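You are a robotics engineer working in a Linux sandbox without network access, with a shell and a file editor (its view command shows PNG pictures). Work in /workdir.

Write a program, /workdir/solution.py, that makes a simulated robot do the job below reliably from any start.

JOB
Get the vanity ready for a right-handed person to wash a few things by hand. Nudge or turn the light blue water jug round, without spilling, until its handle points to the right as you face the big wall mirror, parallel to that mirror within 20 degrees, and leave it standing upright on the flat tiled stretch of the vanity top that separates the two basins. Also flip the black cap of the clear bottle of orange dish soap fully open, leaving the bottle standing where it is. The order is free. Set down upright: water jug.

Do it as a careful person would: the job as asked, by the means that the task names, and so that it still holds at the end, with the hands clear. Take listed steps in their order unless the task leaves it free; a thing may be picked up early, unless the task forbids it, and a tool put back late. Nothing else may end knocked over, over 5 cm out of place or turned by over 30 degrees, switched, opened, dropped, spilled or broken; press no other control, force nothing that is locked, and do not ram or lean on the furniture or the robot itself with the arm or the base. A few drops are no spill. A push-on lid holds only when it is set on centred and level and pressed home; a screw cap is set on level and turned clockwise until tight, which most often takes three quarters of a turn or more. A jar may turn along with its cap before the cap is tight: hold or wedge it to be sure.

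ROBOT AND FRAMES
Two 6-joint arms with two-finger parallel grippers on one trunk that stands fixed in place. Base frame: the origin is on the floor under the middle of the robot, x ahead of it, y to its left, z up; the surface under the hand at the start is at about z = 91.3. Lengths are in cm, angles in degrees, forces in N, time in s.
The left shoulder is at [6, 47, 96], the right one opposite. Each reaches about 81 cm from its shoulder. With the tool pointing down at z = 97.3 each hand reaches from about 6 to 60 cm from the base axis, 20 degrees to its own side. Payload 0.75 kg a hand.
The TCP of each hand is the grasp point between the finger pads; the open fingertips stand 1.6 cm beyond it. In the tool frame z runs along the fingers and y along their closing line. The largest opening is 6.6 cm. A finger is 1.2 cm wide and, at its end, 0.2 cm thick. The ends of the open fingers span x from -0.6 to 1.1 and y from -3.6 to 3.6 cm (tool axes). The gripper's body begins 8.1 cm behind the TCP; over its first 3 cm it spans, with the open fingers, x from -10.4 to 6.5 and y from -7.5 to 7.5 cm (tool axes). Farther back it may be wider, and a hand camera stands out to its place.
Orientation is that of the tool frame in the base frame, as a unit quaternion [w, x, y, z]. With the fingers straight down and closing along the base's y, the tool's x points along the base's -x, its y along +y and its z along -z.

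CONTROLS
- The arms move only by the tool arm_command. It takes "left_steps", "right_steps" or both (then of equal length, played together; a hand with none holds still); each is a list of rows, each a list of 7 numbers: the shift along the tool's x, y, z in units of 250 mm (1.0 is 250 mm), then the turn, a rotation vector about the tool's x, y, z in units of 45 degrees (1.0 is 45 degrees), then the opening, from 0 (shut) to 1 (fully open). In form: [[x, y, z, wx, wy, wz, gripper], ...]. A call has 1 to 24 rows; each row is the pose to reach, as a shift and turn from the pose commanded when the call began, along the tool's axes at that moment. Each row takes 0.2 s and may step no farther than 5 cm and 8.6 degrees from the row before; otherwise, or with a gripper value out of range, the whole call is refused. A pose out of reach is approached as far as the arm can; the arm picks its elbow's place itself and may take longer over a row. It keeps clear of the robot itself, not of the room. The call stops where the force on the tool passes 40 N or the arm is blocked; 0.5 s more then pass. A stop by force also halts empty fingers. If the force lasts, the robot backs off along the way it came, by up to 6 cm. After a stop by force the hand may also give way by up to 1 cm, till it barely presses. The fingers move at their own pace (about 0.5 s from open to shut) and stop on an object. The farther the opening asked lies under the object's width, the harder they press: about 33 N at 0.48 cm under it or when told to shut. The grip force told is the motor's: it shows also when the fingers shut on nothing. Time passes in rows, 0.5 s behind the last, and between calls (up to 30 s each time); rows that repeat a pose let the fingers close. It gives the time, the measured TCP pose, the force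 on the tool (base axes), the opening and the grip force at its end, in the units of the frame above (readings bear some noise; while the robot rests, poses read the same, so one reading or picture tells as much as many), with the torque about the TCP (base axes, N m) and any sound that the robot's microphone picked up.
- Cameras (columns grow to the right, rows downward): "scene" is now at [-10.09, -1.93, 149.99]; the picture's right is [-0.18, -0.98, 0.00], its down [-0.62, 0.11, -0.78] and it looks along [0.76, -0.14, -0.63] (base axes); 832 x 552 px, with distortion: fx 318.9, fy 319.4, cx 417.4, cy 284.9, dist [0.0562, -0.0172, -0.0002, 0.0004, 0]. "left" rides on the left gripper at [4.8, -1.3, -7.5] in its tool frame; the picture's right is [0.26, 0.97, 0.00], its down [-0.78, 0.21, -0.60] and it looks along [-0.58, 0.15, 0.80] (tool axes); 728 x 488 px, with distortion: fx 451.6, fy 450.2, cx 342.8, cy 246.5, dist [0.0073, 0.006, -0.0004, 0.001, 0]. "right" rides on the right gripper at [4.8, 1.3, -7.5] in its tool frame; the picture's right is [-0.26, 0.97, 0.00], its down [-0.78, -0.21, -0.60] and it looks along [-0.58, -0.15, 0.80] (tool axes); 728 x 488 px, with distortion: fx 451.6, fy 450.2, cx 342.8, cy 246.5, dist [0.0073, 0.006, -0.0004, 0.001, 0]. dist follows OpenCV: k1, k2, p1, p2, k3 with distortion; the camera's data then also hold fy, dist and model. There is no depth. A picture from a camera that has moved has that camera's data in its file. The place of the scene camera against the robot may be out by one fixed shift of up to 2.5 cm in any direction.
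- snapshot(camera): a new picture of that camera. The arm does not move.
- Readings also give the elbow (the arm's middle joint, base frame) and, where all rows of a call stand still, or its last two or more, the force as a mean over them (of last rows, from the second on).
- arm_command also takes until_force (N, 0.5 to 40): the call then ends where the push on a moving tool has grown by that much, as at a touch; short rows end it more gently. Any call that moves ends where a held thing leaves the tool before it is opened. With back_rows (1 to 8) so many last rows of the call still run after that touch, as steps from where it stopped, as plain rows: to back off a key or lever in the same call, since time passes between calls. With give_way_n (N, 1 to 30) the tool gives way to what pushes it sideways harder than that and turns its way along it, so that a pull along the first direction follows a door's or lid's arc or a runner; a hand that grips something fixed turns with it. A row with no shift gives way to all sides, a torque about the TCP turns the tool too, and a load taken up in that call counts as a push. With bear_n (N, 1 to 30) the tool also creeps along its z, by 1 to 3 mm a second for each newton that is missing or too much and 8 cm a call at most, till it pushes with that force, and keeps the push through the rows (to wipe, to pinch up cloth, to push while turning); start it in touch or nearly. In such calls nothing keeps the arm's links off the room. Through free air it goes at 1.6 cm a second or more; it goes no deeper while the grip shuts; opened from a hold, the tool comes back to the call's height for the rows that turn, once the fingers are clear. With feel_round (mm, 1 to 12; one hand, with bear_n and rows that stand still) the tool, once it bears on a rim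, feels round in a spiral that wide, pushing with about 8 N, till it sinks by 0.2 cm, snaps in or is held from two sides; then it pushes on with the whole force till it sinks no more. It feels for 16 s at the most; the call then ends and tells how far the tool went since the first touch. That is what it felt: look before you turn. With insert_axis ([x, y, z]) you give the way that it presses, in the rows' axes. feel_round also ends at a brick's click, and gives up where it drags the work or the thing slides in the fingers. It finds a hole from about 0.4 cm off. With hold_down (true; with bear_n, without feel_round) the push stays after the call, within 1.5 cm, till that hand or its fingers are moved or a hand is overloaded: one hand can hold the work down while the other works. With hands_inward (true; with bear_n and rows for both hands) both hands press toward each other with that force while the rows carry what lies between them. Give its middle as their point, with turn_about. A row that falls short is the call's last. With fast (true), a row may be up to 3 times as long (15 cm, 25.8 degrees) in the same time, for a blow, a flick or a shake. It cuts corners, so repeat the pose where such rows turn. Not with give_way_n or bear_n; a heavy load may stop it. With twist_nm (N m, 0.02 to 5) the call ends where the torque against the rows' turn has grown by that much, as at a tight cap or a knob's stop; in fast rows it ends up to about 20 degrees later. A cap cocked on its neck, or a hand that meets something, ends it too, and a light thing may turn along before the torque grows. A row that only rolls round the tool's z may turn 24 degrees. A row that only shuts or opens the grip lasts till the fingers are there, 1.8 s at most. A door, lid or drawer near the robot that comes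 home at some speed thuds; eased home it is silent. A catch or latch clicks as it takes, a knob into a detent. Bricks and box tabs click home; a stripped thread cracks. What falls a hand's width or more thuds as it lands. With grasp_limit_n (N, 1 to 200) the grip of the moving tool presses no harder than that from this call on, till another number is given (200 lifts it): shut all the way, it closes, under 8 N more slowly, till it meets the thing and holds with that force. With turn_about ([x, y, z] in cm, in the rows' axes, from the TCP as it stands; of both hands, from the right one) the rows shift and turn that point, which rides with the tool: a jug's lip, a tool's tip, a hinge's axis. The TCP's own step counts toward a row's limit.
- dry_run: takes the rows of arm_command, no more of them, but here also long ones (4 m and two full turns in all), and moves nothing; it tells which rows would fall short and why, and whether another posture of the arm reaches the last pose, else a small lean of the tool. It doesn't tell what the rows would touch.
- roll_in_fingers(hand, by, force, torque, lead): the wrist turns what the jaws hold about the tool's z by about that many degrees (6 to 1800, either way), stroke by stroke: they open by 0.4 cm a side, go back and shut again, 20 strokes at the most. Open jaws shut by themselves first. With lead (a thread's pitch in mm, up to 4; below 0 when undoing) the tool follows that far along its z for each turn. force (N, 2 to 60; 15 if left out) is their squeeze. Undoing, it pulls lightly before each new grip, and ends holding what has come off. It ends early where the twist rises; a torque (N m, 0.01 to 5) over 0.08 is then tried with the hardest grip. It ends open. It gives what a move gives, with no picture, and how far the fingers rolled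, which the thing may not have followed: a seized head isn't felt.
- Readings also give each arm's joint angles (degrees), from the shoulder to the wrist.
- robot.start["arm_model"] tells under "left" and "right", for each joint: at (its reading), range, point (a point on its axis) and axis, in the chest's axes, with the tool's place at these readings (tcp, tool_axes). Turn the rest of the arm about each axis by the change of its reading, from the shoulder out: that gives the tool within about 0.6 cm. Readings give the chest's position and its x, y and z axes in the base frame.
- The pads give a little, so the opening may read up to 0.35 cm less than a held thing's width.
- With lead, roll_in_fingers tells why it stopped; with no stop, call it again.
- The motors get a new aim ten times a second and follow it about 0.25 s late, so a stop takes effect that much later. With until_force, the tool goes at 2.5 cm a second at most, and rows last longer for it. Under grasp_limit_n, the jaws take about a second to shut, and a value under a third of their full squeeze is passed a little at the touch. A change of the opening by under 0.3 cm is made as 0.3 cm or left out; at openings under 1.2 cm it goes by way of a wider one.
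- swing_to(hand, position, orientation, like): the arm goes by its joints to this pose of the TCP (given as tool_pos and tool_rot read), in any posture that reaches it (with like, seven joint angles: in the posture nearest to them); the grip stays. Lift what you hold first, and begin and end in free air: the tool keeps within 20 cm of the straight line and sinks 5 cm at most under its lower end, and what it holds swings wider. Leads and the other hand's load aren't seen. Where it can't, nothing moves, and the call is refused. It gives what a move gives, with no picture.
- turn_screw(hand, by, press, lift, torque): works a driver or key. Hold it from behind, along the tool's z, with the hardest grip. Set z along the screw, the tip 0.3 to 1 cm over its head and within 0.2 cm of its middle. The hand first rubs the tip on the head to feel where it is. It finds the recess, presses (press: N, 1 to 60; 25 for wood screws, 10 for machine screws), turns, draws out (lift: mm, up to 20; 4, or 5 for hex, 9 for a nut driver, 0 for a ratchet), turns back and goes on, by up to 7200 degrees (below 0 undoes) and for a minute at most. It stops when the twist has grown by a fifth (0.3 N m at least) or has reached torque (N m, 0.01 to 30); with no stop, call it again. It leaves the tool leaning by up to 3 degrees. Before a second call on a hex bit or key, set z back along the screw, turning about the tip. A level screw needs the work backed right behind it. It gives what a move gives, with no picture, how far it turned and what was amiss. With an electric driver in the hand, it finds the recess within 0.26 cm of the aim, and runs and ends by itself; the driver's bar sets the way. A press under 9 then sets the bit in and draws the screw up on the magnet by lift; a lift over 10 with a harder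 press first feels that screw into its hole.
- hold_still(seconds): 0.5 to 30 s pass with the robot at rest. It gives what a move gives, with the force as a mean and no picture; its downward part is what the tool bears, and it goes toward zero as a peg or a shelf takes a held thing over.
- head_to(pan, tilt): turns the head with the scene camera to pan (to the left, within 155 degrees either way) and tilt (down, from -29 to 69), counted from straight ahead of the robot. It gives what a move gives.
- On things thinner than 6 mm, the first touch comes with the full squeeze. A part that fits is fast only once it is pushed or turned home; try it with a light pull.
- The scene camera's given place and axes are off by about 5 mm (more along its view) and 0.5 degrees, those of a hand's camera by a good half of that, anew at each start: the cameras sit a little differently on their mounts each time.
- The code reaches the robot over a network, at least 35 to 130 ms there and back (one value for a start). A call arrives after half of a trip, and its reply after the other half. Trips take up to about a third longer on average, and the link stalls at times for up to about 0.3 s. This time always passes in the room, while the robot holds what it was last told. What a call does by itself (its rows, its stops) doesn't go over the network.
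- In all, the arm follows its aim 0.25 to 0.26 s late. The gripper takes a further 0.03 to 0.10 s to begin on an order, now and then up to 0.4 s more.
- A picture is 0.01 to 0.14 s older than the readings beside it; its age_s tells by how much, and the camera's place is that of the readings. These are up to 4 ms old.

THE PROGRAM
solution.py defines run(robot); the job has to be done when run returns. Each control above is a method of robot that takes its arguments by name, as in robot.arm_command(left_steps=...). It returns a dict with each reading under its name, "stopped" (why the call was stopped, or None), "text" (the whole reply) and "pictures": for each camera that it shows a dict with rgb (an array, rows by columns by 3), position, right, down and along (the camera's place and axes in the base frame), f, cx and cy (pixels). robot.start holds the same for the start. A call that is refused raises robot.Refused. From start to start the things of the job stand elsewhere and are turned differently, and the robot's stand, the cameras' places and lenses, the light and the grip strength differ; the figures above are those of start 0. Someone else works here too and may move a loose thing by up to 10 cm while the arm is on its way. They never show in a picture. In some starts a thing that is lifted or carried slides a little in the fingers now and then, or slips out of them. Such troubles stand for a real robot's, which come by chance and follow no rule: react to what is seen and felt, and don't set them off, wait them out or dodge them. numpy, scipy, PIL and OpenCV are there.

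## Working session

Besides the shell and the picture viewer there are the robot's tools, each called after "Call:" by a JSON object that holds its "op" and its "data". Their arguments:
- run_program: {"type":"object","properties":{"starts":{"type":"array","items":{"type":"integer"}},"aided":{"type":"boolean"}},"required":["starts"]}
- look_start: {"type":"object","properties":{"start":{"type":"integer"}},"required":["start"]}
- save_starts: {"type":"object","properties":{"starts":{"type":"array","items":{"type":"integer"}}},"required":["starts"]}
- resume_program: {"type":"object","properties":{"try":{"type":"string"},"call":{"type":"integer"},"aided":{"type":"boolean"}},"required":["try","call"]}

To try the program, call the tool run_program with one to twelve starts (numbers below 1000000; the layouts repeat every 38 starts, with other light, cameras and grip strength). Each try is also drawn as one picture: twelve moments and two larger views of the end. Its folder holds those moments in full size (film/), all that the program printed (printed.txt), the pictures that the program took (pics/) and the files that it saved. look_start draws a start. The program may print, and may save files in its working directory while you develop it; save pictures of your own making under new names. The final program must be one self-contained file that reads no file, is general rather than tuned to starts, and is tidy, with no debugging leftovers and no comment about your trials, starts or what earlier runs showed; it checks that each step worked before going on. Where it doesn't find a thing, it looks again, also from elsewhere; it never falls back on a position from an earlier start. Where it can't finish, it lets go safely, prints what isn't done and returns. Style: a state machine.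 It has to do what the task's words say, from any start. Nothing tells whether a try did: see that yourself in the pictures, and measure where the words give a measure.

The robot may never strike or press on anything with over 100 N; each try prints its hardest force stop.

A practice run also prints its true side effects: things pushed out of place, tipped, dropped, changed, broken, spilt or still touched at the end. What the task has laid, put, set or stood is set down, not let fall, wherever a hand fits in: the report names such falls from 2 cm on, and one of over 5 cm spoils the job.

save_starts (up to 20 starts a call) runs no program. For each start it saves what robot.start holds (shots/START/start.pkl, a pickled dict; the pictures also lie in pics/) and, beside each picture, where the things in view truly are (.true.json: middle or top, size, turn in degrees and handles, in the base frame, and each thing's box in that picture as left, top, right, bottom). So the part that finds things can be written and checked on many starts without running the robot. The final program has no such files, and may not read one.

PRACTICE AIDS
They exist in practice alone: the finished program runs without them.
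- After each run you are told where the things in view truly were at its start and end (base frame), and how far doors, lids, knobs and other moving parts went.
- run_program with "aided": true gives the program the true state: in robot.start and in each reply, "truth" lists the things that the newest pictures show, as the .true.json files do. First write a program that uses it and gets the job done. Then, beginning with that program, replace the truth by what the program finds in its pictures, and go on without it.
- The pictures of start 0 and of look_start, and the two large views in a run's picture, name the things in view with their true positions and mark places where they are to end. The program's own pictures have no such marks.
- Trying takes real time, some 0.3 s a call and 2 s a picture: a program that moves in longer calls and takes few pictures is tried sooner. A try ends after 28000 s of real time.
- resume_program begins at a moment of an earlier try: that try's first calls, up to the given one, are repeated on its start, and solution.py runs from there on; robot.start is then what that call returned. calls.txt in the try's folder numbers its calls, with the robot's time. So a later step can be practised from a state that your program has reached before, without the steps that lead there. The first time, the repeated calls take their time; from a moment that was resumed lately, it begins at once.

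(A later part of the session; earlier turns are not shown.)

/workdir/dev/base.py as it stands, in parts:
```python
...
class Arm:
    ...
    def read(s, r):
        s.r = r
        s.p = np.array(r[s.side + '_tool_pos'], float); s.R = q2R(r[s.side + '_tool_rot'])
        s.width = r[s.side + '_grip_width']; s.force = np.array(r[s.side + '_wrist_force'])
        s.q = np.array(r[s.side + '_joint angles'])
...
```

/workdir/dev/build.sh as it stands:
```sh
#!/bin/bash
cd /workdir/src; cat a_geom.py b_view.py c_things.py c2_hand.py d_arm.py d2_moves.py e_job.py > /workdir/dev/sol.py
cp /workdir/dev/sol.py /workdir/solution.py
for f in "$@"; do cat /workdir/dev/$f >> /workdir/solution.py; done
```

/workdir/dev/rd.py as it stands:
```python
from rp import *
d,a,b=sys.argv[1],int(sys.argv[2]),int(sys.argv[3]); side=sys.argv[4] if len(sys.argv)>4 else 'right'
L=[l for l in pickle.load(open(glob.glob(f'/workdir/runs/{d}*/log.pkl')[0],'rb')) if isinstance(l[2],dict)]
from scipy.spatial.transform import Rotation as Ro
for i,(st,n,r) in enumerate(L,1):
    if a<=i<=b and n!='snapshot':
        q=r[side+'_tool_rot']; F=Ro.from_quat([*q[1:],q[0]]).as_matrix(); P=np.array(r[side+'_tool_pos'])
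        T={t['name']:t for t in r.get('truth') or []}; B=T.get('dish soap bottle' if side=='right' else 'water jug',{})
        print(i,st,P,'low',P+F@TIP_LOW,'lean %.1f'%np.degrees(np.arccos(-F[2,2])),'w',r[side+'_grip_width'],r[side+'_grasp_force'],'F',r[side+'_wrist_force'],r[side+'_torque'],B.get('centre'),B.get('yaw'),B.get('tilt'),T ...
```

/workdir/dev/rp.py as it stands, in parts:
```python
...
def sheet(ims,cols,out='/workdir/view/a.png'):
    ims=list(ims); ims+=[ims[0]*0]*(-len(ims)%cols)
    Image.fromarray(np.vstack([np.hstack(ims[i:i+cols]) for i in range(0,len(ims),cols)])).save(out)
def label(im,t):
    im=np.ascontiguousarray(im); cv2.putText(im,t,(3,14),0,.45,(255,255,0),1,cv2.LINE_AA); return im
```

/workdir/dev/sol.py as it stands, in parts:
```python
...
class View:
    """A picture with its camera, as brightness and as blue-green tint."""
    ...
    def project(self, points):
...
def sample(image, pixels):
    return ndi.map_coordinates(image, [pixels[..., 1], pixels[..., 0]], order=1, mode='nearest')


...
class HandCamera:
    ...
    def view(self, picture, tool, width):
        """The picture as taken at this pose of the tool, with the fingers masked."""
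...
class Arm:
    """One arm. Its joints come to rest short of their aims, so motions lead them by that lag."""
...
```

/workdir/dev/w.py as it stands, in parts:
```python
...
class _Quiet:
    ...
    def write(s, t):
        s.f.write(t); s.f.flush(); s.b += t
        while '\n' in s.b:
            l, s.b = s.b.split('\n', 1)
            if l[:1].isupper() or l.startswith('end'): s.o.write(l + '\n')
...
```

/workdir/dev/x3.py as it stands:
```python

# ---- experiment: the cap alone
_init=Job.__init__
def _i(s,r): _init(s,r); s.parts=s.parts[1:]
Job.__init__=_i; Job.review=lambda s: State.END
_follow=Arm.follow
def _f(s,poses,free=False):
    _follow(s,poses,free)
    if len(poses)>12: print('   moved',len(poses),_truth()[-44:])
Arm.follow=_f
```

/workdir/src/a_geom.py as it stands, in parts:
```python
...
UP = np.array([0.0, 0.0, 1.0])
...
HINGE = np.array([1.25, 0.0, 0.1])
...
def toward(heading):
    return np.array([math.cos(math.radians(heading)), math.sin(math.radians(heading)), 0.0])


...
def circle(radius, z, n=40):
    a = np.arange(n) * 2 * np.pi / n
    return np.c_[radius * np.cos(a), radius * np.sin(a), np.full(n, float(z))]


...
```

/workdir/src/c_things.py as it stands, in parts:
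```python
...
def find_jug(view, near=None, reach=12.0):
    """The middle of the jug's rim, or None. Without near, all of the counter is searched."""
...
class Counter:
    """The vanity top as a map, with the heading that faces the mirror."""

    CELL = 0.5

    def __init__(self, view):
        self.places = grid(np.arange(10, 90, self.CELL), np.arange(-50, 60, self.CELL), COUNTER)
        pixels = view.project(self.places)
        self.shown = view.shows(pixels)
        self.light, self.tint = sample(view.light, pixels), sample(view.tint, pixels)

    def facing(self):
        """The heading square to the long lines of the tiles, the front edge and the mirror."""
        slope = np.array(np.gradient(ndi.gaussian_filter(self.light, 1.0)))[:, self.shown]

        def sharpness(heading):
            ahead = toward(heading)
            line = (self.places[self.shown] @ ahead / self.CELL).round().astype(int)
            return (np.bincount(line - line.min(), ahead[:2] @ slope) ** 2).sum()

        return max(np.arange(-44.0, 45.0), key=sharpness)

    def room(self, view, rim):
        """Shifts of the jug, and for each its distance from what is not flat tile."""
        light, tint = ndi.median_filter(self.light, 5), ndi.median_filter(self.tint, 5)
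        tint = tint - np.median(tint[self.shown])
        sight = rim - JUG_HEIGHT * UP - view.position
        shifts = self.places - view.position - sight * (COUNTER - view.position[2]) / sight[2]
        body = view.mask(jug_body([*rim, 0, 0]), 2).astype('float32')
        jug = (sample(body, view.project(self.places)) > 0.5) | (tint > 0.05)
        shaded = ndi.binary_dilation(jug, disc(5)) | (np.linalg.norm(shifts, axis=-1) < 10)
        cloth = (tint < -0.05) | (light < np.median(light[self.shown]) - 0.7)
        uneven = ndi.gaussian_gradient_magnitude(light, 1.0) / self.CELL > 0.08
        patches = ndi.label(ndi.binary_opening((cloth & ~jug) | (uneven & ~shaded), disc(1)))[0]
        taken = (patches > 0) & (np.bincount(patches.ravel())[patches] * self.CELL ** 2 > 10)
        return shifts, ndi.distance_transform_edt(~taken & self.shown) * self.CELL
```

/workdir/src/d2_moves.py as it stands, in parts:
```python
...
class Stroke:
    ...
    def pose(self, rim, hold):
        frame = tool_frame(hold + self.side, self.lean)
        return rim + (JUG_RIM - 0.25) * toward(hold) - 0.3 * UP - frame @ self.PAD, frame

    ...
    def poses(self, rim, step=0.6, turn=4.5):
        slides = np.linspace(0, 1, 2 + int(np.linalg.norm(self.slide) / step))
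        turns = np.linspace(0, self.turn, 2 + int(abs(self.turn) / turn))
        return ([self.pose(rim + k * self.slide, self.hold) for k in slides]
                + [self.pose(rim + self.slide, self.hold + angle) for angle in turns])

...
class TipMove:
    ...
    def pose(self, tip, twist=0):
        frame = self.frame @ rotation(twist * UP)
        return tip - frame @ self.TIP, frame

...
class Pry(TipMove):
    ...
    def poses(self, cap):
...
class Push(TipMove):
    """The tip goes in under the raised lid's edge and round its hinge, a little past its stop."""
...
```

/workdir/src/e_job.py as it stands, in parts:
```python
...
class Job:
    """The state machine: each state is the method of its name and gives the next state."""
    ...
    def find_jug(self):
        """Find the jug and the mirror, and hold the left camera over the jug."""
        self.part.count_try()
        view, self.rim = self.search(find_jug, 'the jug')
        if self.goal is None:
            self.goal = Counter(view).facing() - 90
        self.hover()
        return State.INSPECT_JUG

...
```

Call:
{"op": "run_program", "data": {"starts": [75,213,251,290], "aided": true}}

```text
start 75: the program ran to its end; ended at 265 s after 102 calls; force stops 0; side effects: none; picture: runs/024_start75/film.png
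truly, at the start (base frame, cm): water jug middle [57.8, 24.0, 98.3], turned 76.0 degrees; dish soap bottle lid middle [62.7, -26.2, 110.7], turned to -0.0 degrees (shut 0.0, open 150.0); grey cleaning cloth middle [37.9, 38.7, 92.6], its own corners [[27.5, 30.3, 86.7], [52.0, 33.9, 93.3], [51.7, 41.8, 89.5], [26.3, 46.4, 87.4]], 36% lying open; dish soap bottle middle [62.8, -26.2, 100.8], turned -62.0 degrees; window side drain stopper middle [53.5, 56.5, 80.1], slid to 0.0 (shut 0.0, open 0.8); doorway side drain stopper middle [53.5, -58.0, 80.1], slid to 0.0 (shut 0.0, open 0.8)
truly, at the end (base frame, cm): water jug middle [43.6, 18.1, 98.3], turned -89.0 degrees; vanity top top [57.0, -1.0, 91.3], turned 0.0 degrees; dish soap bottle lid middle [65.0, -25.0, 110.8], turned to 150.0 degrees (shut 0.0, open 150.0); grey cleaning cloth middle [37.9, 38.7, 92.6], its own corners [[27.5, 30.3, 86.7], [52.0, 33.9, 93.3], [51.7, 41.8, 89.5], [26.3, 46.4, 87.4]], 36% lying open; dish soap bottle middle [62.8, -26.2, 100.8], turned -62.0 degrees; window side drain stopper middle [53.5, 56.5, 80.1], slid to 0.0 (shut 0.0, open 0.8); doorway side drain stopper middle [53.5, -58.0, 80.1], slid to 0.0 (shut 0.0, open 0.8)
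truly, parts that move: dish soap bottle lid turns from 0 (shut) to 150 (open) degrees: -0 at the start, -0 to 150 on the way, 150 at the end; window side drain stopper slides from 0 (shut) to 8 (open) mm: 0 at the start, 0 to 0 on the way, 0 at the end; doorway side drain stopper slides from 0 (shut) to 8 (open) mm: 0 at the start, 0 to 0 on the way, 0 at the end; window side cold tap turns from 0 (shut) to 80 (open) degrees: 0 at the start, 0 to 0 on the way, 0 at the end; window side top vanity drawer slides from 0 (shut) to 350 (open) mm: 0 at the start, 0 to 0 on the way, 0 at the end; doorway side hot tap turns from 0 (shut) to 80 (open) degrees: 0 at the start, 0 to 0 on the way, 0 at the end; doorway side drain lift rod slides from 0 (shut) to 24 (open) mm: -0 at the start, -0 to -0 on the way, -0 at the end; doorway side cold tap turns from 0 (shut) to 80 (open) degrees: 0 at the start, 0 to 0 on the way, 0 at the end
The handle is -170 degrees off, with 10 cm of room round the jug
The handle is -94 degrees off, with 10 cm of room round the jug
The handle is -20 degrees off, with 10 cm of room round the jug
The handle is -12 degrees off, with 10 cm of room round the jug
The handle is 0 degrees off, with 10 cm of room round the jug
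The lid stands at 86 degrees
The lid stands at 106 degrees
The lid stands at 155 degrees
Done: turning the jug
Done: opening the cap
end t=264

start 213: the program ran to its end; ended at 130 s after 52 calls; force stops 0; side effects: none; picture: runs/024_start213/film.png
truly, at the start (base frame, cm): water jug middle [35.2, 21.4, 98.3], turned -22.0 degrees; dish soap bottle lid middle [57.7, -21.2, 110.7], turned to -0.0 degrees (shut 0.0, open 150.0); grey cleaning cloth middle [32.9, 43.7, 92.6], its own corners [[22.5, 35.3, 86.7], [47.0, 38.9, 93.3], [46.7, 46.8, 89.5], [21.3, 51.4, 87.4]], 36% lying open; measuring tub middle [32.4, -83.8, 101.3], turned -60.0 degrees; doorway side drain stopper middle [48.5, -53.0, 80.1], slid to 0.0 (shut 0.0, open 0.8); dish soap bottle middle [57.8, -21.2, 100.8], turned -62.0 degrees; window side drain stopper middle [48.5, 61.5, 80.1], slid to 0.0 (shut 0.0, open 0.8); window side cold tap middle [68.8, 52.4, 95.9], turned to 0.0 degrees (shut 0.0, open 80.0); doorway side hot tap middle [68.8, -42.1, 95.9], turned to 0.0 degrees (shut 0.0, open 80.0)
truly, at the end (base frame, cm): water jug middle [33.9, 20.7, 98.3], turned -90.0 degrees; dish soap bottle lid middle [60.0, -20.1, 110.8], turned to 150.0 degrees (shut 0.0, open 150.0); grey cleaning cloth middle [32.9, 43.7, 92.6], its own corners [[22.5, 35.3, 86.7], [47.0, 38.9, 93.3], [46.7, 46.8, 89.5], [21.3, 51.4, 87.4]], 36% lying open; measuring tub middle [32.4, -83.8, 101.3], turned -60.0 degrees; doorway side drain stopper middle [48.5, -53.0, 80.1], slid to 0.0 (shut 0.0, open 0.8); dish soap bottle middle [57.7, -21.2, 100.8], turned -64.0 degrees; window side drain stopper middle [48.5, 61.5, 80.1], slid to 0.0 (shut 0.0, open 0.8); window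 side cold tap middle [68.8, 52.4, 95.9], turned to 0.0 degrees (shut 0.0, open 80.0); doorway side hot tap middle [68.8, -42.1, 95.9], turned to 0.0 degrees (shut 0.0, open 80.0)
truly, parts that move: dish soap bottle lid turns from 0 (shut) to 150 (open) degrees: -0 at the start, -0 to 150 on the way, 150 at the end; doorway side drain stopper slides from 0 (shut) to 8 (open) mm: 0 at the start, 0 to 0 on the way, 0 at the end; window side drain stopper slides from 0 (shut) to 8 (open) mm: 0 at the start, 0 to 0 on the way, 0 at the end; window side cold tap turns from 0 (shut) to 80 (open) degrees: 0 at the start, 0 to 0 on the way, 0 at the end; doorway side hot tap turns from 0 (shut) to 80 (open) degrees: 0 at the start, 0 to 0 on the way, 0 at the end; doorway side drain lift rod slides from 0 (shut) to 24 (open) mm: -0 at the start, -0 to -0 on the way, -0 at the end
The handle is -67 degrees off, with 10 cm of room round the jug
The handle is 1 degrees off, with 10 cm of room round the jug
The lid stands at 104 degrees
The lid stands at 153 degrees
Done: turning the jug
Done: opening the cap
end t=129

start 251: the program ran to its end; ended at 133 s after 55 calls; force stops 0; side effects: none; picture: runs/024_start251/film.png
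truly, at the start (base frame, cm): water jug middle [35.2, 21.4, 98.3], turned -22.0 degrees; dish soap bottle lid middle [57.7, -21.2, 110.7], turned to -0.0 degrees (shut 0.0, open 150.0); grey cleaning cloth middle [32.9, 43.7, 92.6], its own corners [[22.5, 35.3, 86.7], [47.0, 38.9, 93.3], [46.7, 46.8, 89.5], [21.3, 51.4, 87.4]], 36% lying open; measuring tub middle [32.4, -83.8, 101.3], turned -60.0 degrees; doorway side drain stopper middle [48.5, -53.0, 80.1], slid to 0.0 (shut 0.0, open 0.8); dish soap bottle middle [57.8, -21.2, 100.8], turned -62.0 degrees; window side drain stopper middle [48.5, 61.5, 80.1], slid to 0.0 (shut 0.0, open 0.8); window side cold tap middle [68.8, 52.4, 95.9], turned to 0.0 degrees (shut 0.0, open 80.0); doorway side hot tap middle [68.8, -42.1, 95.9], turned to 0.0 degrees (shut 0.0, open 80.0)
truly, at the end (base frame, cm): water jug middle [33.8, 19.8, 98.3], turned -89.0 degrees; dish soap bottle lid middle [60.0, -20.1, 110.8], turned to 150.0 degrees (shut 0.0, open 150.0); grey cleaning cloth middle [32.9, 43.7, 92.6], its own corners [[22.5, 35.3, 86.7], [47.0, 38.9, 93.3], [46.7, 46.8, 89.5], [21.3, 51.4, 87.4]], 36% lying open; measuring tub middle [32.4, -83.8, 101.3], turned -60.0 degrees; doorway side drain stopper middle [48.5, -53.0, 80.1], slid to 0.0 (shut 0.0, open 0.8); dish soap bottle middle [57.7, -21.1, 100.8], turned -64.0 degrees; window side drain stopper middle [48.5, 61.5, 80.1], slid to 0.0 (shut 0.0, open 0.8); window side cold tap middle [68.8, 52.4, 95.9], turned to 0.0 degrees (shut 0.0, open 80.0); doorway side hot tap middle [68.8, -42.1, 95.9], turned to 0.0 degrees (shut 0.0, open 80.0)
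truly, parts that move: dish soap bottle lid turns from 0 (shut) to 150 (open) degrees: -0 at the start, -0 to 150 on the way, 150 at the end; doorway side drain stopper slides from 0 (shut) to 8 (open) mm: 0 at the start, 0 to 0 on the way, 0 at the end; window side drain stopper slides from 0 (shut) to 8 (open) mm: 0 at the start, 0 to 0 on the way, 0 at the end; window side cold tap turns from 0 (shut) to 80 (open) degrees: 0 at the start, 0 to 0 on the way, 0 at the end; doorway side hot tap turns from 0 (shut) to 80 (open) degrees: 0 at the start, 0 to 0 on the way, 0 at the end; doorway side cold tap turns from 0 (shut) to 80 (open) degrees: 0 at the start, 0 to 0 on the way, 0 at the end
The handle is -68 degrees off, with 10 cm of room round the jug
The handle is -2 degrees off, with 10 cm of room round the jug
The lid stands at 65 degrees
The lid stands at 155 degrees
Done: turning the jug
Done: opening the cap
end t=132

start 290: the program ran to its end; ended at 124 s after 52 calls; force stops 0; side effects: none; picture: runs/024_start290/film.png
truly, at the start (base frame, cm): water jug middle [31.1, 10.6, 98.4], turned 11.0 degrees; dish soap bottle lid middle [57.7, -36.2, 110.7], turned to -0.0 degrees (shut 0.0, open 150.0); grey cleaning cloth middle [32.9, 28.7, 92.6], its own corners [[22.5, 20.3, 86.7], [47.0, 23.9, 93.3], [46.7, 31.8, 89.5], [21.3, 36.4, 87.4]], 36% lying open; dish soap bottle middle [57.8, -36.2, 100.8], turned -62.0 degrees; window side drain stopper middle [48.5, 46.5, 80.1], slid to 0.0 (shut 0.0, open 0.8); orange cleaning cloth middle [42.7, -15.1, 94.5], its own corners [[39.4, -28.4, 91.6], [54.2, -16.1, 91.6], [48.4, -6.1, 91.6], [29.4, -10.0, 91.6]], 57% lying open; window side cold tap middle [68.8, 37.4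, 95.9], turned to 0.0 degrees (shut 0.0, open 80.0); doorway side hot tap middle [68.8, -57.1, 95.9], turned to 0.0 degrees (shut 0.0, open 80.0)
truly, at the end (base frame, cm): water jug middle [30.9, 7.4, 98.4], turned -88.0 degrees; dish soap bottle lid middle [60.0, -35.0, 110.8], turned to 150.0 degrees (shut 0.0, open 150.0); grey cleaning cloth middle [32.9, 28.7, 92.6], its own corners [[22.5, 20.3, 86.7], [47.0, 23.9, 93.3], [46.7, 31.8, 89.5], [21.3, 36.4, 87.4]], 36% lying open; dish soap bottle middle [57.8, -36.2, 100.8], turned -62.0 degrees; window side drain stopper middle [48.5, 46.5, 80.1], slid to 0.0 (shut 0.0, open 0.8); orange cleaning cloth middle [42.7, -15.1, 94.5], its own corners [[39.4, -28.4, 91.6], [54.2, -16.1, 91.6], [48.4, -6.1, 91.6], [29.4, -10.0, 91.6]], 57% lying open; window side cold tap middle [68.8, 37.4, 95.9], turned to 0.0 degrees (shut 0.0, open 80.0)
truly, parts that move: dish soap bottle lid turns from 0 (shut) to 150 (open) degrees: -0 at the start, -0 to 150 on the way, 150 at the end; window side drain stopper slides from 0 (shut) to 8 (open) mm: 0 at the start, 0 to 0 on the way, 0 at the end; window side cold tap turns from 0 (shut) to 80 (open) degrees: 0 at the start, 0 to 0 on the way, 0 at the end; doorway side hot tap turns from 0 (shut) to 80 (open) degrees: 0 at the start, 0 to 0 on the way, 0 at the end; doorway side drain lift rod slides from 0 (shut) to 24 (open) mm: -0 at the start, -0 to -0 on the way, -0 at the end; doorway side drain stopper slides from 0 (shut) to 8 (open) mm: 0 at the start, 0 to 0 on the way, 0 at the end
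The handle is -102 degrees off, with 9 cm of room round the jug
The handle is 0 degrees off, with 10 cm of room round the jug
The lid stands at 105 degrees
The lid stands at 155 degrees
Done: turning the jug
Done: opening the cap
end t=123
```

```bash
cd /workdir/dev; python3 sm.py 024; grep -h moved ../runs/024*/full.txt
```

```text
024_start213 fJ0.61 iJ0.62 H-67 [turn -67 slide [0.7 1.13] lean 0 hold 90 side -90] gJ0.94 w0.34 iJ0.69 H1 (47: 0.171 at 29, others 0.029) L104 check_lidC0.74 L153 rJ0.69
024_start251 H-68 [turn -68 slide [0.61 0.47] lean 0 hold 90 side -90] gJ0.86 w0.32 H-2 (45: 0.271 at 28, others 0.041) L65 check_lidC0.74 L155
024_start290 fJ0.64 iJ0.66 H-102 [turn -102 slide [ 1.42 -0.18] lean 0 hold 90 side -90] gJ0.88 w0.32 iJ0.67 H0 (37: 0.228 at 27, others 0.054) L105 L155 rJ0.67
024_start75 iJ0.57 H-170 [turn -85 slide [-8.78 -3.17] lean 0 hold 90 side 90] gJ0.71 w0.26 H-94 [turn -94 slide [-0.06 -0.15] lean 0 hold -130 side 90] gJ0.85 w0.66 iJ0.66 H-20 [turn -20 slide [-0.08 0.17] lean 0 hold -90 side 90] gJ0.81 w0.43 iJ0.64 H-12 [turn -24 slide [-0.19 -0.79] lean 0 hold -90 side 90] gJ0.66 w0.33 H0 (52: 0.059 at 26, others 0.027) (37: 0.245 at 27, others 0.037) L86 L106 L155 rJ0.65
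```

```bash
cd /workdir/dev; grep -A12 "^push_lid" ../runs/024_start75/full.txt | sed 's/J\[.* B\[/B[/' | cut -c1-190 | head -24; python3 rd.py 024_start75 80 100 | cut -c1-200 | grep push; ls ../runs/024_start290 ../runs/024_start290/film
```

```text
push_lid t=199 call 78
   find_cap [ 62.57 -26.07 109.36  -4.1   -1.85  31.53  82.92] share 0.97  | B[62.8, -26.2, 100.8] y-62.0 t0 L87.8
   place 1 moves, miss [ 0.07 -0.08 -0.19] askew 0.6
   find_cap [ 62.48 -25.95 109.34  -4.31  -2.12  30.7   82.85] share 0.96  | B[62.8, -26.2, 100.8] y-62.0 t0 L87.8
   place 1 moves, miss [-0.03 -0.02 -0.03] askew 0.8
check_lid t=219 call 86
   find_cap [ 62.92 -25.43 108.66  -0.89  -2.04  27.3  106.32] share 0.92 [(-6, 33), (17, 27), (69, 29), (105, 66), (106, 69), (129, 47)] | B[62.8, -26.2, 100.8] y-62.0 t0 L109.1
The lid stands at 106 degrees
push_lid t=224 call 88
   find_cap [ 62.54 -26.05 109.35  -4.03  -1.38  30.88 112.02] share 0.87  | B[62.8, -26.2, 100.8] y-62.0 t0 L109.1
   place 1 moves, miss [0.01 0.01 0.03] askew 0.5
   find_cap [ 62.48 -25.95 109.4   -3.81  -1.86  30.42 112.35] share 0.84  | B[62.8, -26.2, 100.8] y-62.0 t0 L109.1
   place 1 moves, miss [-0.06 -0.06  0.07] askew 0.6
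check_lid t=248 call 96
   find_cap [ 62.94 -25.49 108.68  -0.58  -1.21  32.09 154.87] share 0.79 [(-12, 27), (22, 27), (66, 22), (87, 29), (151, 46), (155, 50)] | B[62.8, -26.2, 100.8] y-62.0 t0 L150.0
The lid stands at 155 degrees
review t=264 call 100
   find_jug [ 43.67  21.79 106.46   0.46   1.91] share 0.65  | B[62.8, -26.2, 100.8] y-62.0 t0 L150.0
   bearing plain 0.67 at -90
   find_bottle [ 63.5 -24.5 110.3]
Done: turning the jug
81 push_lid [ 59.75 -29.06 113.24] low [ 61.04 -28.22 112.73] lean 71.4 w 3.2 0.0 F [-13.8, -2.6, -2.8] [-0.08, 0.16, 0.39] [62.8, -26.2, 100.8] -62.0 0 87.8
83 push_lid [ 60.15 -28.46 113.31] low [ 61.44 -27.62 112.8 ] lean 71.4 w 3.2 0.1 F [-14.6, -4.1, -4.9] [0.13, 0.17, 0.4] [62.8, -26.2, 100.8] -62.0 0 87.8
84 push_lid [ 64.29 -25.78 113.48] low [ 65.58 -24.95 112.97] lean 71.6 w 3.2 0.1 F [1.9, 2.4, -6.7] [-0.09, -0.24, -0.37] [63.2, -26.0, 100.9] -62.0 3 106.4
85 push_lid [ 64.29 -25.8  113.53] low [ 65.58 -24.97 113.02] lean 71.6 w 3.2 0.0 F [2.5, 2.3, -6.6] [-0.07, -0.17, -0.37] [63.2, -26.0, 100.9] -62.0 2 106.4
86 push_lid [ 61.27 -28.5  119.06] low [ 62.56 -27.66 118.55] lean 71.4 w 3.2 0.1 F [4.1, 2.6, -5.8] [0.13, -0.25, -0.33] [62.8, -26.2, 100.8] -62.0 0 109.1
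89 push_lid [ 58.36 -29.86 115.  ] low [ 59.66 -29.04 114.5 ] lean 71.9 w 3.2 0.1 F [16.9, -0.1, 2.4] [0.15, 0.22, 0.38] [62.8, -26.2, 100.8] -62.0 0 109.1
91 push_lid [ 59.7  -28.96 113.63] low [ 61.   -28.13 113.14] lean 72.0 w 3.2 0.1 F [-14.1, -3.0, -2.7] [-0.04, 0.17, 0.39] [62.8, -26.2, 100.8] -62.0 0 109.1
93 push_lid [ 60.07 -28.44 113.62] low [ 61.37 -27.61 113.13] lean 72.1 w 3.2 0.1 F [-12.8, -3.8, -3.5] [0.15, 0.15, 0.39] [62.8, -26.2, 100.8] -62.0 0 109.1
94 push_lid [ 64.59 -25.65 113.02] low [ 65.89 -24.82 112.51] lean 71.4 w 3.2 0.0 F [1.1, 2.5, -7.3] [0.07, -0.22, -0.37] [62.8, -26.2, 100.8] -62.0 0 150.0
95 push_lid [ 64.35 -25.82 113.62] low [ 65.65 -24.99 113.11] lean 71.4 w 3.2 0.0 F [2.5, 1.7, -6.8] [0.1, -0.18, -0.38] [62.8, -26.2, 100.8] -62.0 0 150.0
96 push_lid [ 61.46 -28.42 119.08] low [ 62.75 -27.6  118.55] lean 70.8 w 3.2 0.1 F [2.9, 1.9, -5.2] [0.09, -0.22, -0.36] [62.8, -26.2, 100.8] -62.0 0 150.0
../runs/024_start290:
calls.txt
film
film.png
full.txt
log.pkl
pics
printed.txt
solution.py

../runs/024_start290/film:
00_0s.png
01_7s.png
02_16s.png
03_34s.png
04_45s.png
05_52s.png
06_68s.png
07_79s.png
08_93s.png
09_111s.png
10_123s.png
11_124s.png
```

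View /workdir/runs/024_start290/film.png

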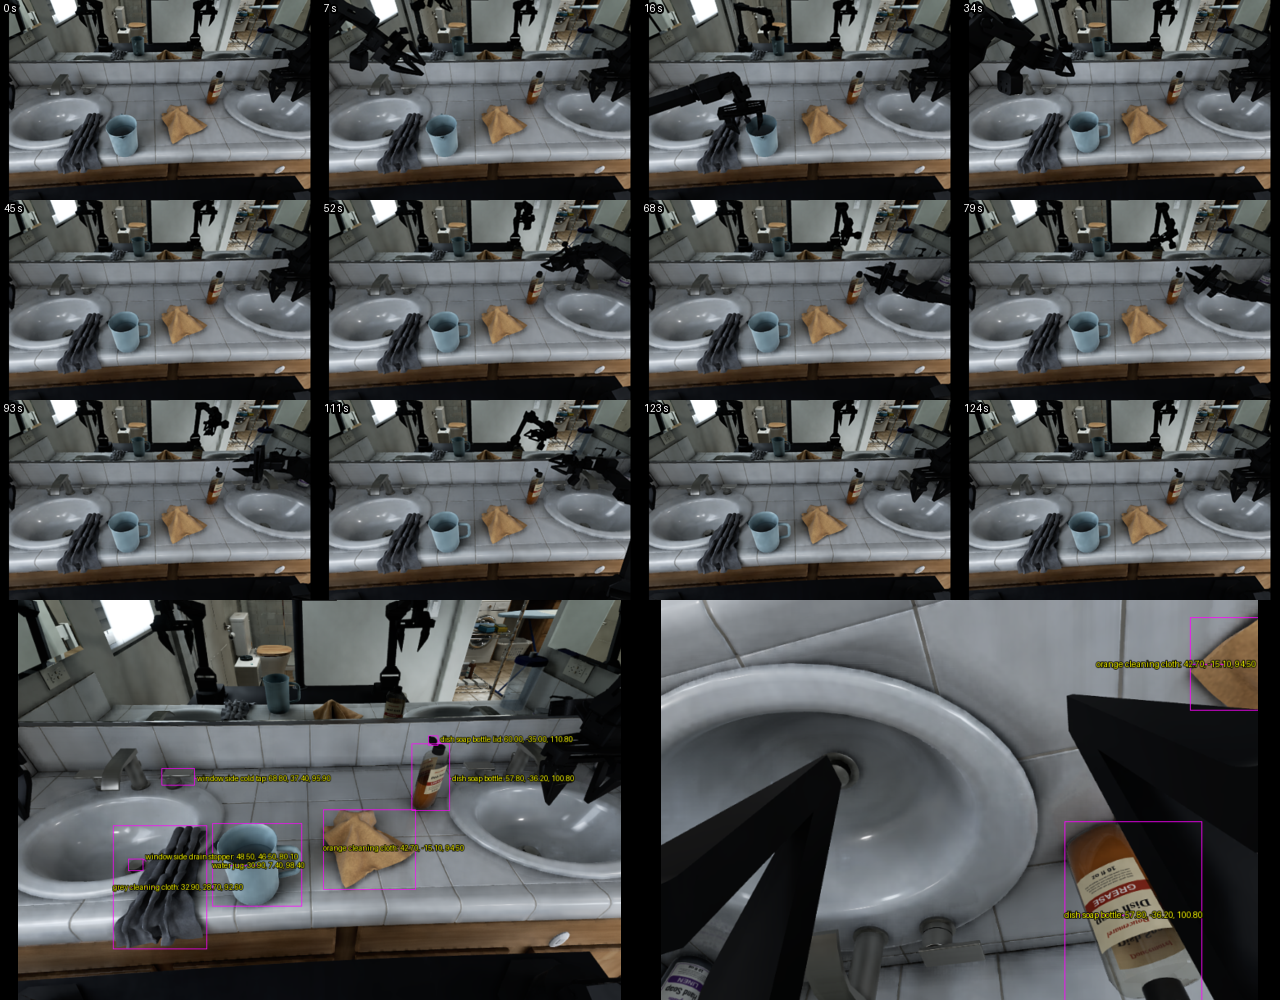

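```bash
cd /workdir/dev; cat > rm.py <<'E'
from rp import *
import json
ims=[]
for n in eval(sys.argv[1]):
    s=pickle.load(open(f'/workdir/shots/{n}/start.pkl','rb')); v=View(s['pictures']['scene']); rim=find_jug(v); c=Counter(v)
    j={t['name']:t for t in json.load(open(f'/workdir/shots/{n}/pics/000_scene.true.json'))['things']}['water jug']
    sh,room=c.room(v,rim); px=v.project(c.places).astype('float32')
    im=cv2.remap(s['pictures']['scene']['rgb'],px[...,0],px[...,1],cv2.INTER_LINEAR); im=(255*(im/255.)**.7).astype('uint8')
    im[room==0]=im[room==0]*[1,.6,.6]; im[(room>=11)]=im[room>=11]*[.75,1,.75]
    k=np.unravel_index(np.linalg.norm(sh,axis=-1).argmin(),room.shape)
    im=cv2.resize(im,None,fx=3,fy=3,interpolation=cv2.INTER_LINEAR); cv2.circle(im,(int(k[1]*3+1),int(k[0]*3+1)),int(4.7*6),(255,255,0),1)
    ims.append(label(im[::-1,::-1],f'{n} {j["centre"]} room {room[k]:.1f}'))
sheet(ims,2)
E
python3 rm.py "[24,23,14,37]"; python3 - <<'E'
import json
for n in range(38):
    j={t['name']:t for t in json.load(open(f'/workdir/shots/{n}/pics/000_scene.true.json'))['things']}; a=j['water jug']; b=j['dish soap bottle']['centre']
    import math; ax=[a['centre'][0]-1.7*math.cos(math.radians(a['yaw']))-(b[0]-57.8),a['centre'][1]-1.7*math.sin(math.radians(a['yaw']))-(b[1]+31.2)]
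    print(n,'(%.0f,%.0f)'%tuple(ax),a['centre'][2],end='; ')
E
```

```text
0 (44,16) 98.3; 1 (44,16) 98.3; 2 (42,11) 98.3; 3 (31,12) 98.4; 4 (34,21) 98.3; 5 (31,13) 98.4; 6 (47,16) 98.3; 7 (45,14) 98.3; 8 (33,10) 98.3; 9 (36,19) 98.3; 10 (51,19) 98.3; 11 (32,8) 98.3; 12 (38,10) 98.3; 13 (50,19) 98.3; 14 (33,14) 98.3; 15 (48,13) 98.3; 16 (52,18) 98.3; 17 (39,9) 98.3; 18 (32,8) 98.4; 19 (49,19) 98.3; 20 (35,12) 98.3; 21 (45,9) 98.3; 22 (37,15) 98.3; 23 (34,12) 98.3; 24 (29,15) 98.4; 25 (35,14) 98.3; 26 (40,9) 98.3; 27 (51,13) 98.3; 28 (48,11) 98.3; 29 (34,18) 98.3; 30 (54,11) 98.3; 31 (51,12) 98.3; 32 (52,10) 98.3; 33 (46,8) 98.3; 34 (38,20) 98.3; 35 (53,21) 98.3; 36 (51,17) 98.3; 37 (52,17) 98.3; 
```

View /workdir/view/a.png

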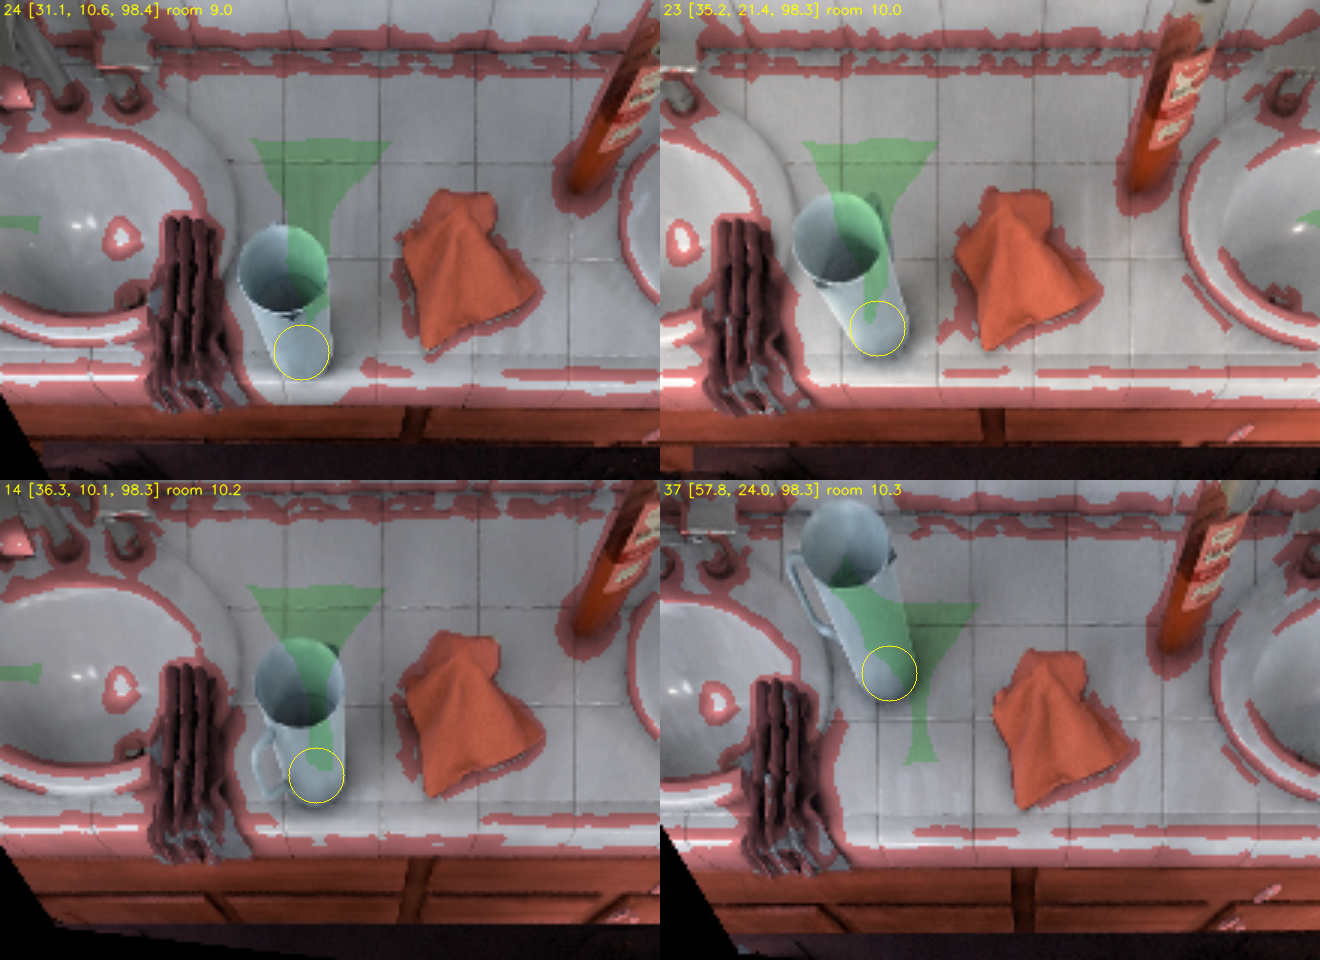

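```bash
cd /workdir/src; python3 - <<'E'
def sub(f,a,b):
    s=open(f).read(); assert s.count(a)==1,(f,a,s.count(a)); open(f,'w').write(s.replace(a,b))
sub('c_things.py','''    CELL = 0.5
''','''    CELL = 0.5
    TRIM = 5.5      # the width of the raised edge over the wooden front
''')
sub('c_things.py','''        self.light, self.tint = sample(view.light, pixels), sample(view.tint, pixels)

    def facing(self):
        """The heading square to the long lines of the tiles, the front edge and the mirror."""
        slope = np.array(np.gradient(ndi.gaussian_filter(self.light, 1.0)))[:, self.shown]

        def sharpness(heading):
            ahead = toward(heading)
            line = (self.places[self.shown] @ ahead / self.CELL).round().astype(int)
            return (np.bincount(line - line.min(), ahead[:2] @ slope) ** 2).sum()

        return max(np.arange(-44.0, 45.0), key=sharpness)
''','''        self.light, self.tint = sample(view.light, pixels), sample(view.tint, pixels)
        self.facing = self.find_facing()

    def lines(self, heading):
        """For each cell, the number of the line across this heading that it lies on."""
        lines = (self.places @ toward(heading) / self.CELL).round().astype(int)
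        return lines - lines.min()

    def find_facing(self):
        """The heading square to the long lines of the tiles, the front edge and the mirror."""
        slope = np.array(np.gradient(ndi.gaussian_filter(self.light, 1.0)))[:, self.shown]

        def sharpness(heading):
            rises = np.bincount(self.lines(heading)[self.shown], toward(heading)[:2] @ slope)
            return (rises ** 2).sum()

        return max(np.arange(-44.0, 45.0), key=sharpness)

    def front(self, wooden):
        """The cells up to the end of the raised front edge."""
        lines = self.lines(self.facing)
        share = np.bincount(lines.ravel(), wooden.ravel()) / (np.bincount(lines.ravel()) + 1)
        edge = max(np.flatnonzero(share[:len(share) // 2] > 0.5), default=0)
        return lines <= edge + self.TRIM / self.CELL
''')
sub('c_things.py','''        return shifts, ndi.distance_transform_edt(~taken & self.shown) * self.CELL
''','''        flat = self.shown & ~taken & ~self.front((tint < -0.05) & self.shown)
        return shifts, ndi.distance_transform_edt(flat) * self.CELL
''')
sub('e_job.py',"Counter(view).facing() - 90","Counter(view).facing - 90")
E
cd ../dev; ls x*.py; bash build.sh w.py; python3 rm.py "[24,3,14,37]"; sed -n 80,86p ../runs/024_start75/calls.txt | cut -c1-150
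```

```text
x1.py
x2.py
x3.py
80 206.6 s snapshot
81 209.1 s arm_command
82 209.2 s snapshot
83 211.2 s arm_command
84 216.6 s arm_command
85 217.4 s arm_command
86 219.4 s arm_command
```

View /workdir/view/a.png

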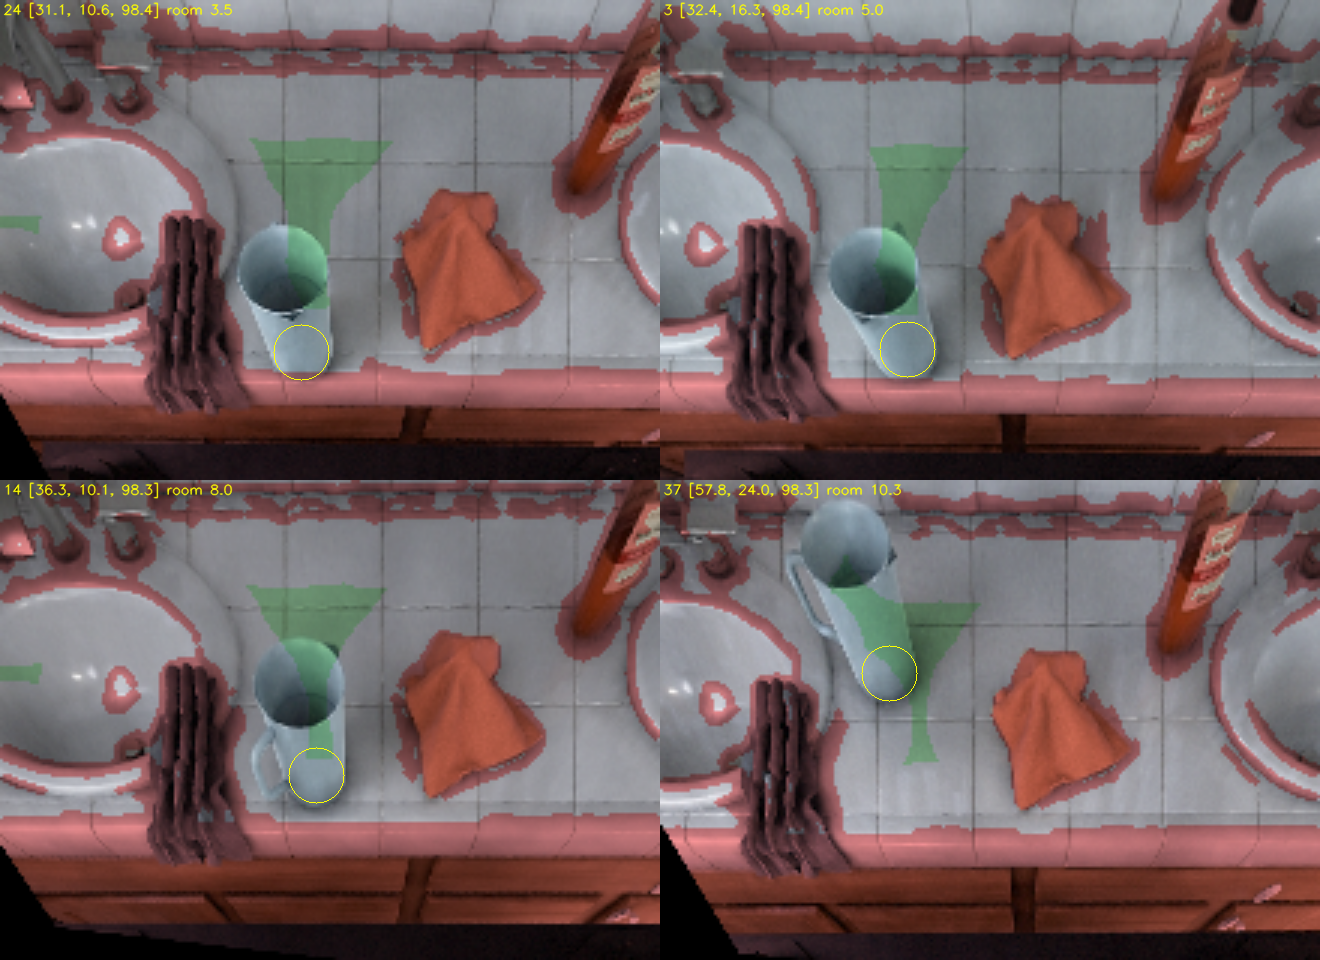

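```bash
cd /workdir/dev; cat > x4.py <<'E'

# ---- experiment: the push in pieces
_follow0=Arm.follow
def _f4(s,poses,free=False):
    if _S['state']!='push_lid' or len(poses)<13: return _follow0(s,poses,free)
    job=_J[0]; h=job.cap+HINGE[0]*toward(job.hinge)+HINGE[2]*UP; b=toward(job.hinge)
    cmd=s.command
    def pieces(rows):
        for i in range(0,len(rows),2):
            cmd(rows[i:i+2]); P,F=s.pose(); t=P+F@Push.TIP-h; k=min(i+1,len(poses)-1); w=poses[k][0]+poses[k][1]@Push.TIP-h
            B=_T['dish soap bottle']; l=_T['dish soap bottle lid']
            print('Piece want %.2f %.2f tip %.2f %.2f side %.2f | lid %s tilt %s at %s'%(w@b,w[2],t@b,t[2],t@np.cross(UP,b),l.get('now'),B['tilt'],B['centre'][:2]))
    s.command=pieces; _follow0(s,poses,free); s.command=cmd
Arm.follow=_f4
_J=[]; _i0=Job.__init__
def _i4(s,r): _i0(s,r); _J.append(s)
Job.__init__=_i4
E
bash build.sh w.py x3.py x4.py
```

```text
(no output)
```

Call:
{"op": "run_program", "data": {"starts": [75,37], "aided": true}}

```text
start 75: the program ran to its end; ended at 85 s after 41 calls; force stops 0; side effects: none; picture: runs/025_start75/film.png
truly, at the start (base frame, cm): water jug middle [57.8, 24.0, 98.3], turned 76.0 degrees; dish soap bottle lid middle [62.7, -26.2, 110.7], turned to -0.0 degrees (shut 0.0, open 150.0); grey cleaning cloth middle [37.9, 38.7, 92.6], its own corners [[27.5, 30.3, 86.7], [52.0, 33.9, 93.3], [51.7, 41.8, 89.5], [26.3, 46.4, 87.4]], 36% lying open; dish soap bottle middle [62.8, -26.2, 100.8], turned -62.0 degrees; window side drain stopper middle [53.5, 56.5, 80.1], slid to 0.0 (shut 0.0, open 0.8); doorway side drain stopper middle [53.5, -58.0, 80.1], slid to 0.0 (shut 0.0, open 0.8)
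truly, at the end (base frame, cm): water jug middle [57.8, 24.0, 98.3], turned 76.0 degrees; dish soap bottle lid middle [65.0, -25.0, 110.8], turned to 150.0 degrees (shut 0.0, open 150.0); grey cleaning cloth middle [37.9, 38.7, 92.6], its own corners [[27.5, 30.3, 86.7], [52.0, 33.9, 93.3], [51.7, 41.8, 89.5], [26.3, 46.4, 87.4]], 36% lying open; dish soap bottle middle [62.8, -26.2, 100.8], turned -62.0 degrees; window side drain stopper middle [53.5, 56.5, 80.1], slid to 0.0 (shut 0.0, open 0.8); doorway side drain stopper middle [53.5, -58.0, 80.1], slid to 0.0 (shut 0.0, open 0.8)
truly, parts that move: dish soap bottle lid turns from 0 (shut) to 150 (open) degrees: -0 at the start, -0 to 150 on the way, 150 at the end; window side drain stopper slides from 0 (shut) to 8 (open) mm: 0 at the start, 0 to 0 on the way, 0 at the end; doorway side drain stopper slides from 0 (shut) to 8 (open) mm: 0 at the start, 0 to 0 on the way, 0 at the end; doorway side hot tap turns from 0 (shut) to 80 (open) degrees: 0 at the start, 0 to 0 on the way, 0 at the end; doorway side drain lift rod slides from 0 (shut) to 24 (open) mm: -0 at the start, -0 to -0 on the way, -0 at the end; doorway side cold tap turns from 0 (shut) to 80 (open) degrees: 0 at the start, 0 to 0 on the way, 0 at the end
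The lid stands at 84 degrees
Piece want -2.94 1.76 tip -2.92 1.70 side -0.49 | lid 86.5 tilt 0 at [62.8, -26.2]
Piece want -2.31 1.76 tip -2.27 1.63 side -0.34 | lid 86.5 tilt 0 at [62.8, -26.2]
Piece want -1.68 1.76 tip -1.74 1.56 side -0.11 | lid 86.5 tilt 0 at [62.8, -26.2]
Piece want -1.05 1.76 tip -1.06 1.58 side 0.02 | lid 86.5 tilt 0 at [62.8, -26.2]
Piece want -0.44 2.00 tip -0.54 1.86 side 0.17 | lid 86.5 tilt 0 at [62.8, -26.2]
Piece want 0.21 2.04 tip 0.18 1.90 side 0.03 | lid 99.6 tilt 0 at [62.8, -26.2]
Piece want 0.84 1.87 tip 0.74 1.63 side 0.12 | lid 119.7 tilt 0 at [62.8, -26.2]
Piece want 1.39 1.51 tip 1.38 1.43 side 0.00 | lid 143.0 tilt 0 at [62.8, -26.2]
Piece want 1.79 1.00 tip 1.77 1.20 side 0.06 | lid 150.0 tilt 1 at [62.9, -26.1]
Piece want 1.79 1.00 tip 1.75 1.00 side 0.05 | lid 150.0 tilt 2 at [63.0, -26.1]
Piece want 1.52 1.60 tip 1.59 1.26 side -0.00 | lid 150.0 tilt 0 at [62.8, -26.2]
Piece want 1.25 2.20 tip 1.20 1.86 side -0.02 | lid 150.0 tilt 0 at [62.8, -26.2]
Piece want 1.25 2.20 tip 1.22 1.95 side -0.03 | lid 150.0 tilt 0 at [62.8, -26.2]
The lid stands at 156 degrees
Done: opening the cap
end t=85

start 37: the program ran to its end; ended at 103 s after 52 calls; force stops 0; side effects: none; picture: runs/025_start37/film.png
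truly, at the start (base frame, cm): water jug middle [57.8, 24.0, 98.3], turned 76.0 degrees; dish soap bottle lid middle [62.7, -26.2, 110.7], turned to -0.0 degrees (shut 0.0, open 150.0); grey cleaning cloth middle [37.9, 38.7, 92.6], its own corners [[27.5, 30.3, 86.7], [52.0, 33.9, 93.3], [51.7, 41.8, 89.5], [26.3, 46.4, 87.4]], 36% lying open; dish soap bottle middle [62.8, -26.2, 100.8], turned -62.0 degrees; window side drain stopper middle [53.5, 56.5, 80.1], slid to 0.0 (shut 0.0, open 0.8); doorway side drain stopper middle [53.5, -58.0, 80.1], slid to 0.0 (shut 0.0, open 0.8)
truly, at the end (base frame, cm): water jug middle [57.8, 24.0, 98.3], turned 76.0 degrees; dish soap bottle lid middle [65.0, -25.0, 110.8], turned to 150.0 degrees (shut 0.0, open 150.0); grey cleaning cloth middle [37.9, 38.7, 92.6], its own corners [[27.5, 30.3, 86.7], [52.0, 33.9, 93.3], [51.7, 41.8, 89.5], [26.3, 46.4, 87.4]], 36% lying open; dish soap bottle middle [62.8, -26.2, 100.8], turned -62.0 degrees; window side drain stopper middle [53.5, 56.5, 80.1], slid to 0.0 (shut 0.0, open 0.8); doorway side drain stopper middle [53.5, -58.0, 80.1], slid to 0.0 (shut 0.0, open 0.8)
truly, parts that move: dish soap bottle lid turns from 0 (shut) to 150 (open) degrees: -0 at the start, -0 to 150 on the way, 150 at the end; window side drain stopper slides from 0 (shut) to 8 (open) mm: 0 at the start, 0 to 0 on the way, 0 at the end; doorway side drain stopper slides from 0 (shut) to 8 (open) mm: 0 at the start, 0 to 0 on the way, 0 at the end; doorway side hot tap turns from 0 (shut) to 80 (open) degrees: 0 at the start, 0 to 0 on the way, 0 at the end; doorway side drain lift rod slides from 0 (shut) to 24 (open) mm: -0 at the start, -0 to -0 on the way, -0 at the end; doorway side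 cold tap turns from 0 (shut) to 80 (open) degrees: 0 at the start, 0 to 0 on the way, 0 at the end
The lid stands at 46 degrees
Piece want -3.02 0.73 tip -3.07 0.63 side -0.51 | lid 45.7 tilt 0 at [62.8, -26.2]
Piece want -2.47 0.73 tip -2.51 0.60 side -0.31 | lid 45.7 tilt 0 at [62.8, -26.2]
Piece want -1.92 0.73 tip -1.95 0.73 side -0.04 | lid 45.7 tilt 0 at [62.8, -26.2]
Piece want -1.71 1.13 tip -1.71 0.94 side 0.06 | lid 45.7 tilt 0 at [62.8, -26.2]
Piece want -1.42 1.48 tip -1.46 1.42 side -0.04 | lid 45.7 tilt 0 at [62.8, -26.2]
Piece want -1.06 1.75 tip -1.09 1.53 side -0.07 | lid 56.6 tilt 0 at [62.8, -26.2]
Piece want -0.65 1.94 tip -0.74 1.81 side -0.09 | lid 71.5 tilt 0 at [62.8, -26.2]
Piece want -0.21 2.04 tip -0.25 1.91 side -0.06 | lid 88.0 tilt 0 at [62.8, -26.2]
Piece want 0.24 2.04 tip 0.23 1.88 side 0.07 | lid 101.8 tilt 0 at [62.8, -26.2]
Piece want 0.68 1.93 tip 0.63 1.80 side 0.05 | lid 120.8 tilt 0 at [62.8, -26.2]
Piece want 1.09 1.74 tip 1.08 1.62 side -0.21 | lid 137.6 tilt 0 at [62.8, -26.2]
Piece want 1.44 1.46 tip 1.49 1.43 side -0.02 | lid 150.0 tilt 0 at [62.8, -26.2]
Piece want 1.73 1.11 tip 1.80 1.23 side -0.06 | lid 150.0 tilt 2 at [63.0, -26.1]
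Piece want 1.93 0.70 tip 2.04 0.99 side -0.02 | lid 150.0 tilt 4 at [63.4, -25.9]
Piece want 1.66 1.30 tip 1.76 1.60 side -0.07 | lid 150.0 tilt 0 at [62.8, -26.2]
Piece want 1.39 1.90 tip 1.52 1.79 side -0.24 | lid 150.0 tilt 0 at [62.8, -26.2]
Piece want 1.25 2.20 tip 1.35 2.11 side -0.30 | lid 150.0 tilt 0 at [62.8, -26.2]
The lid stands at 151 degrees
Done: opening the cap
end t=103
```

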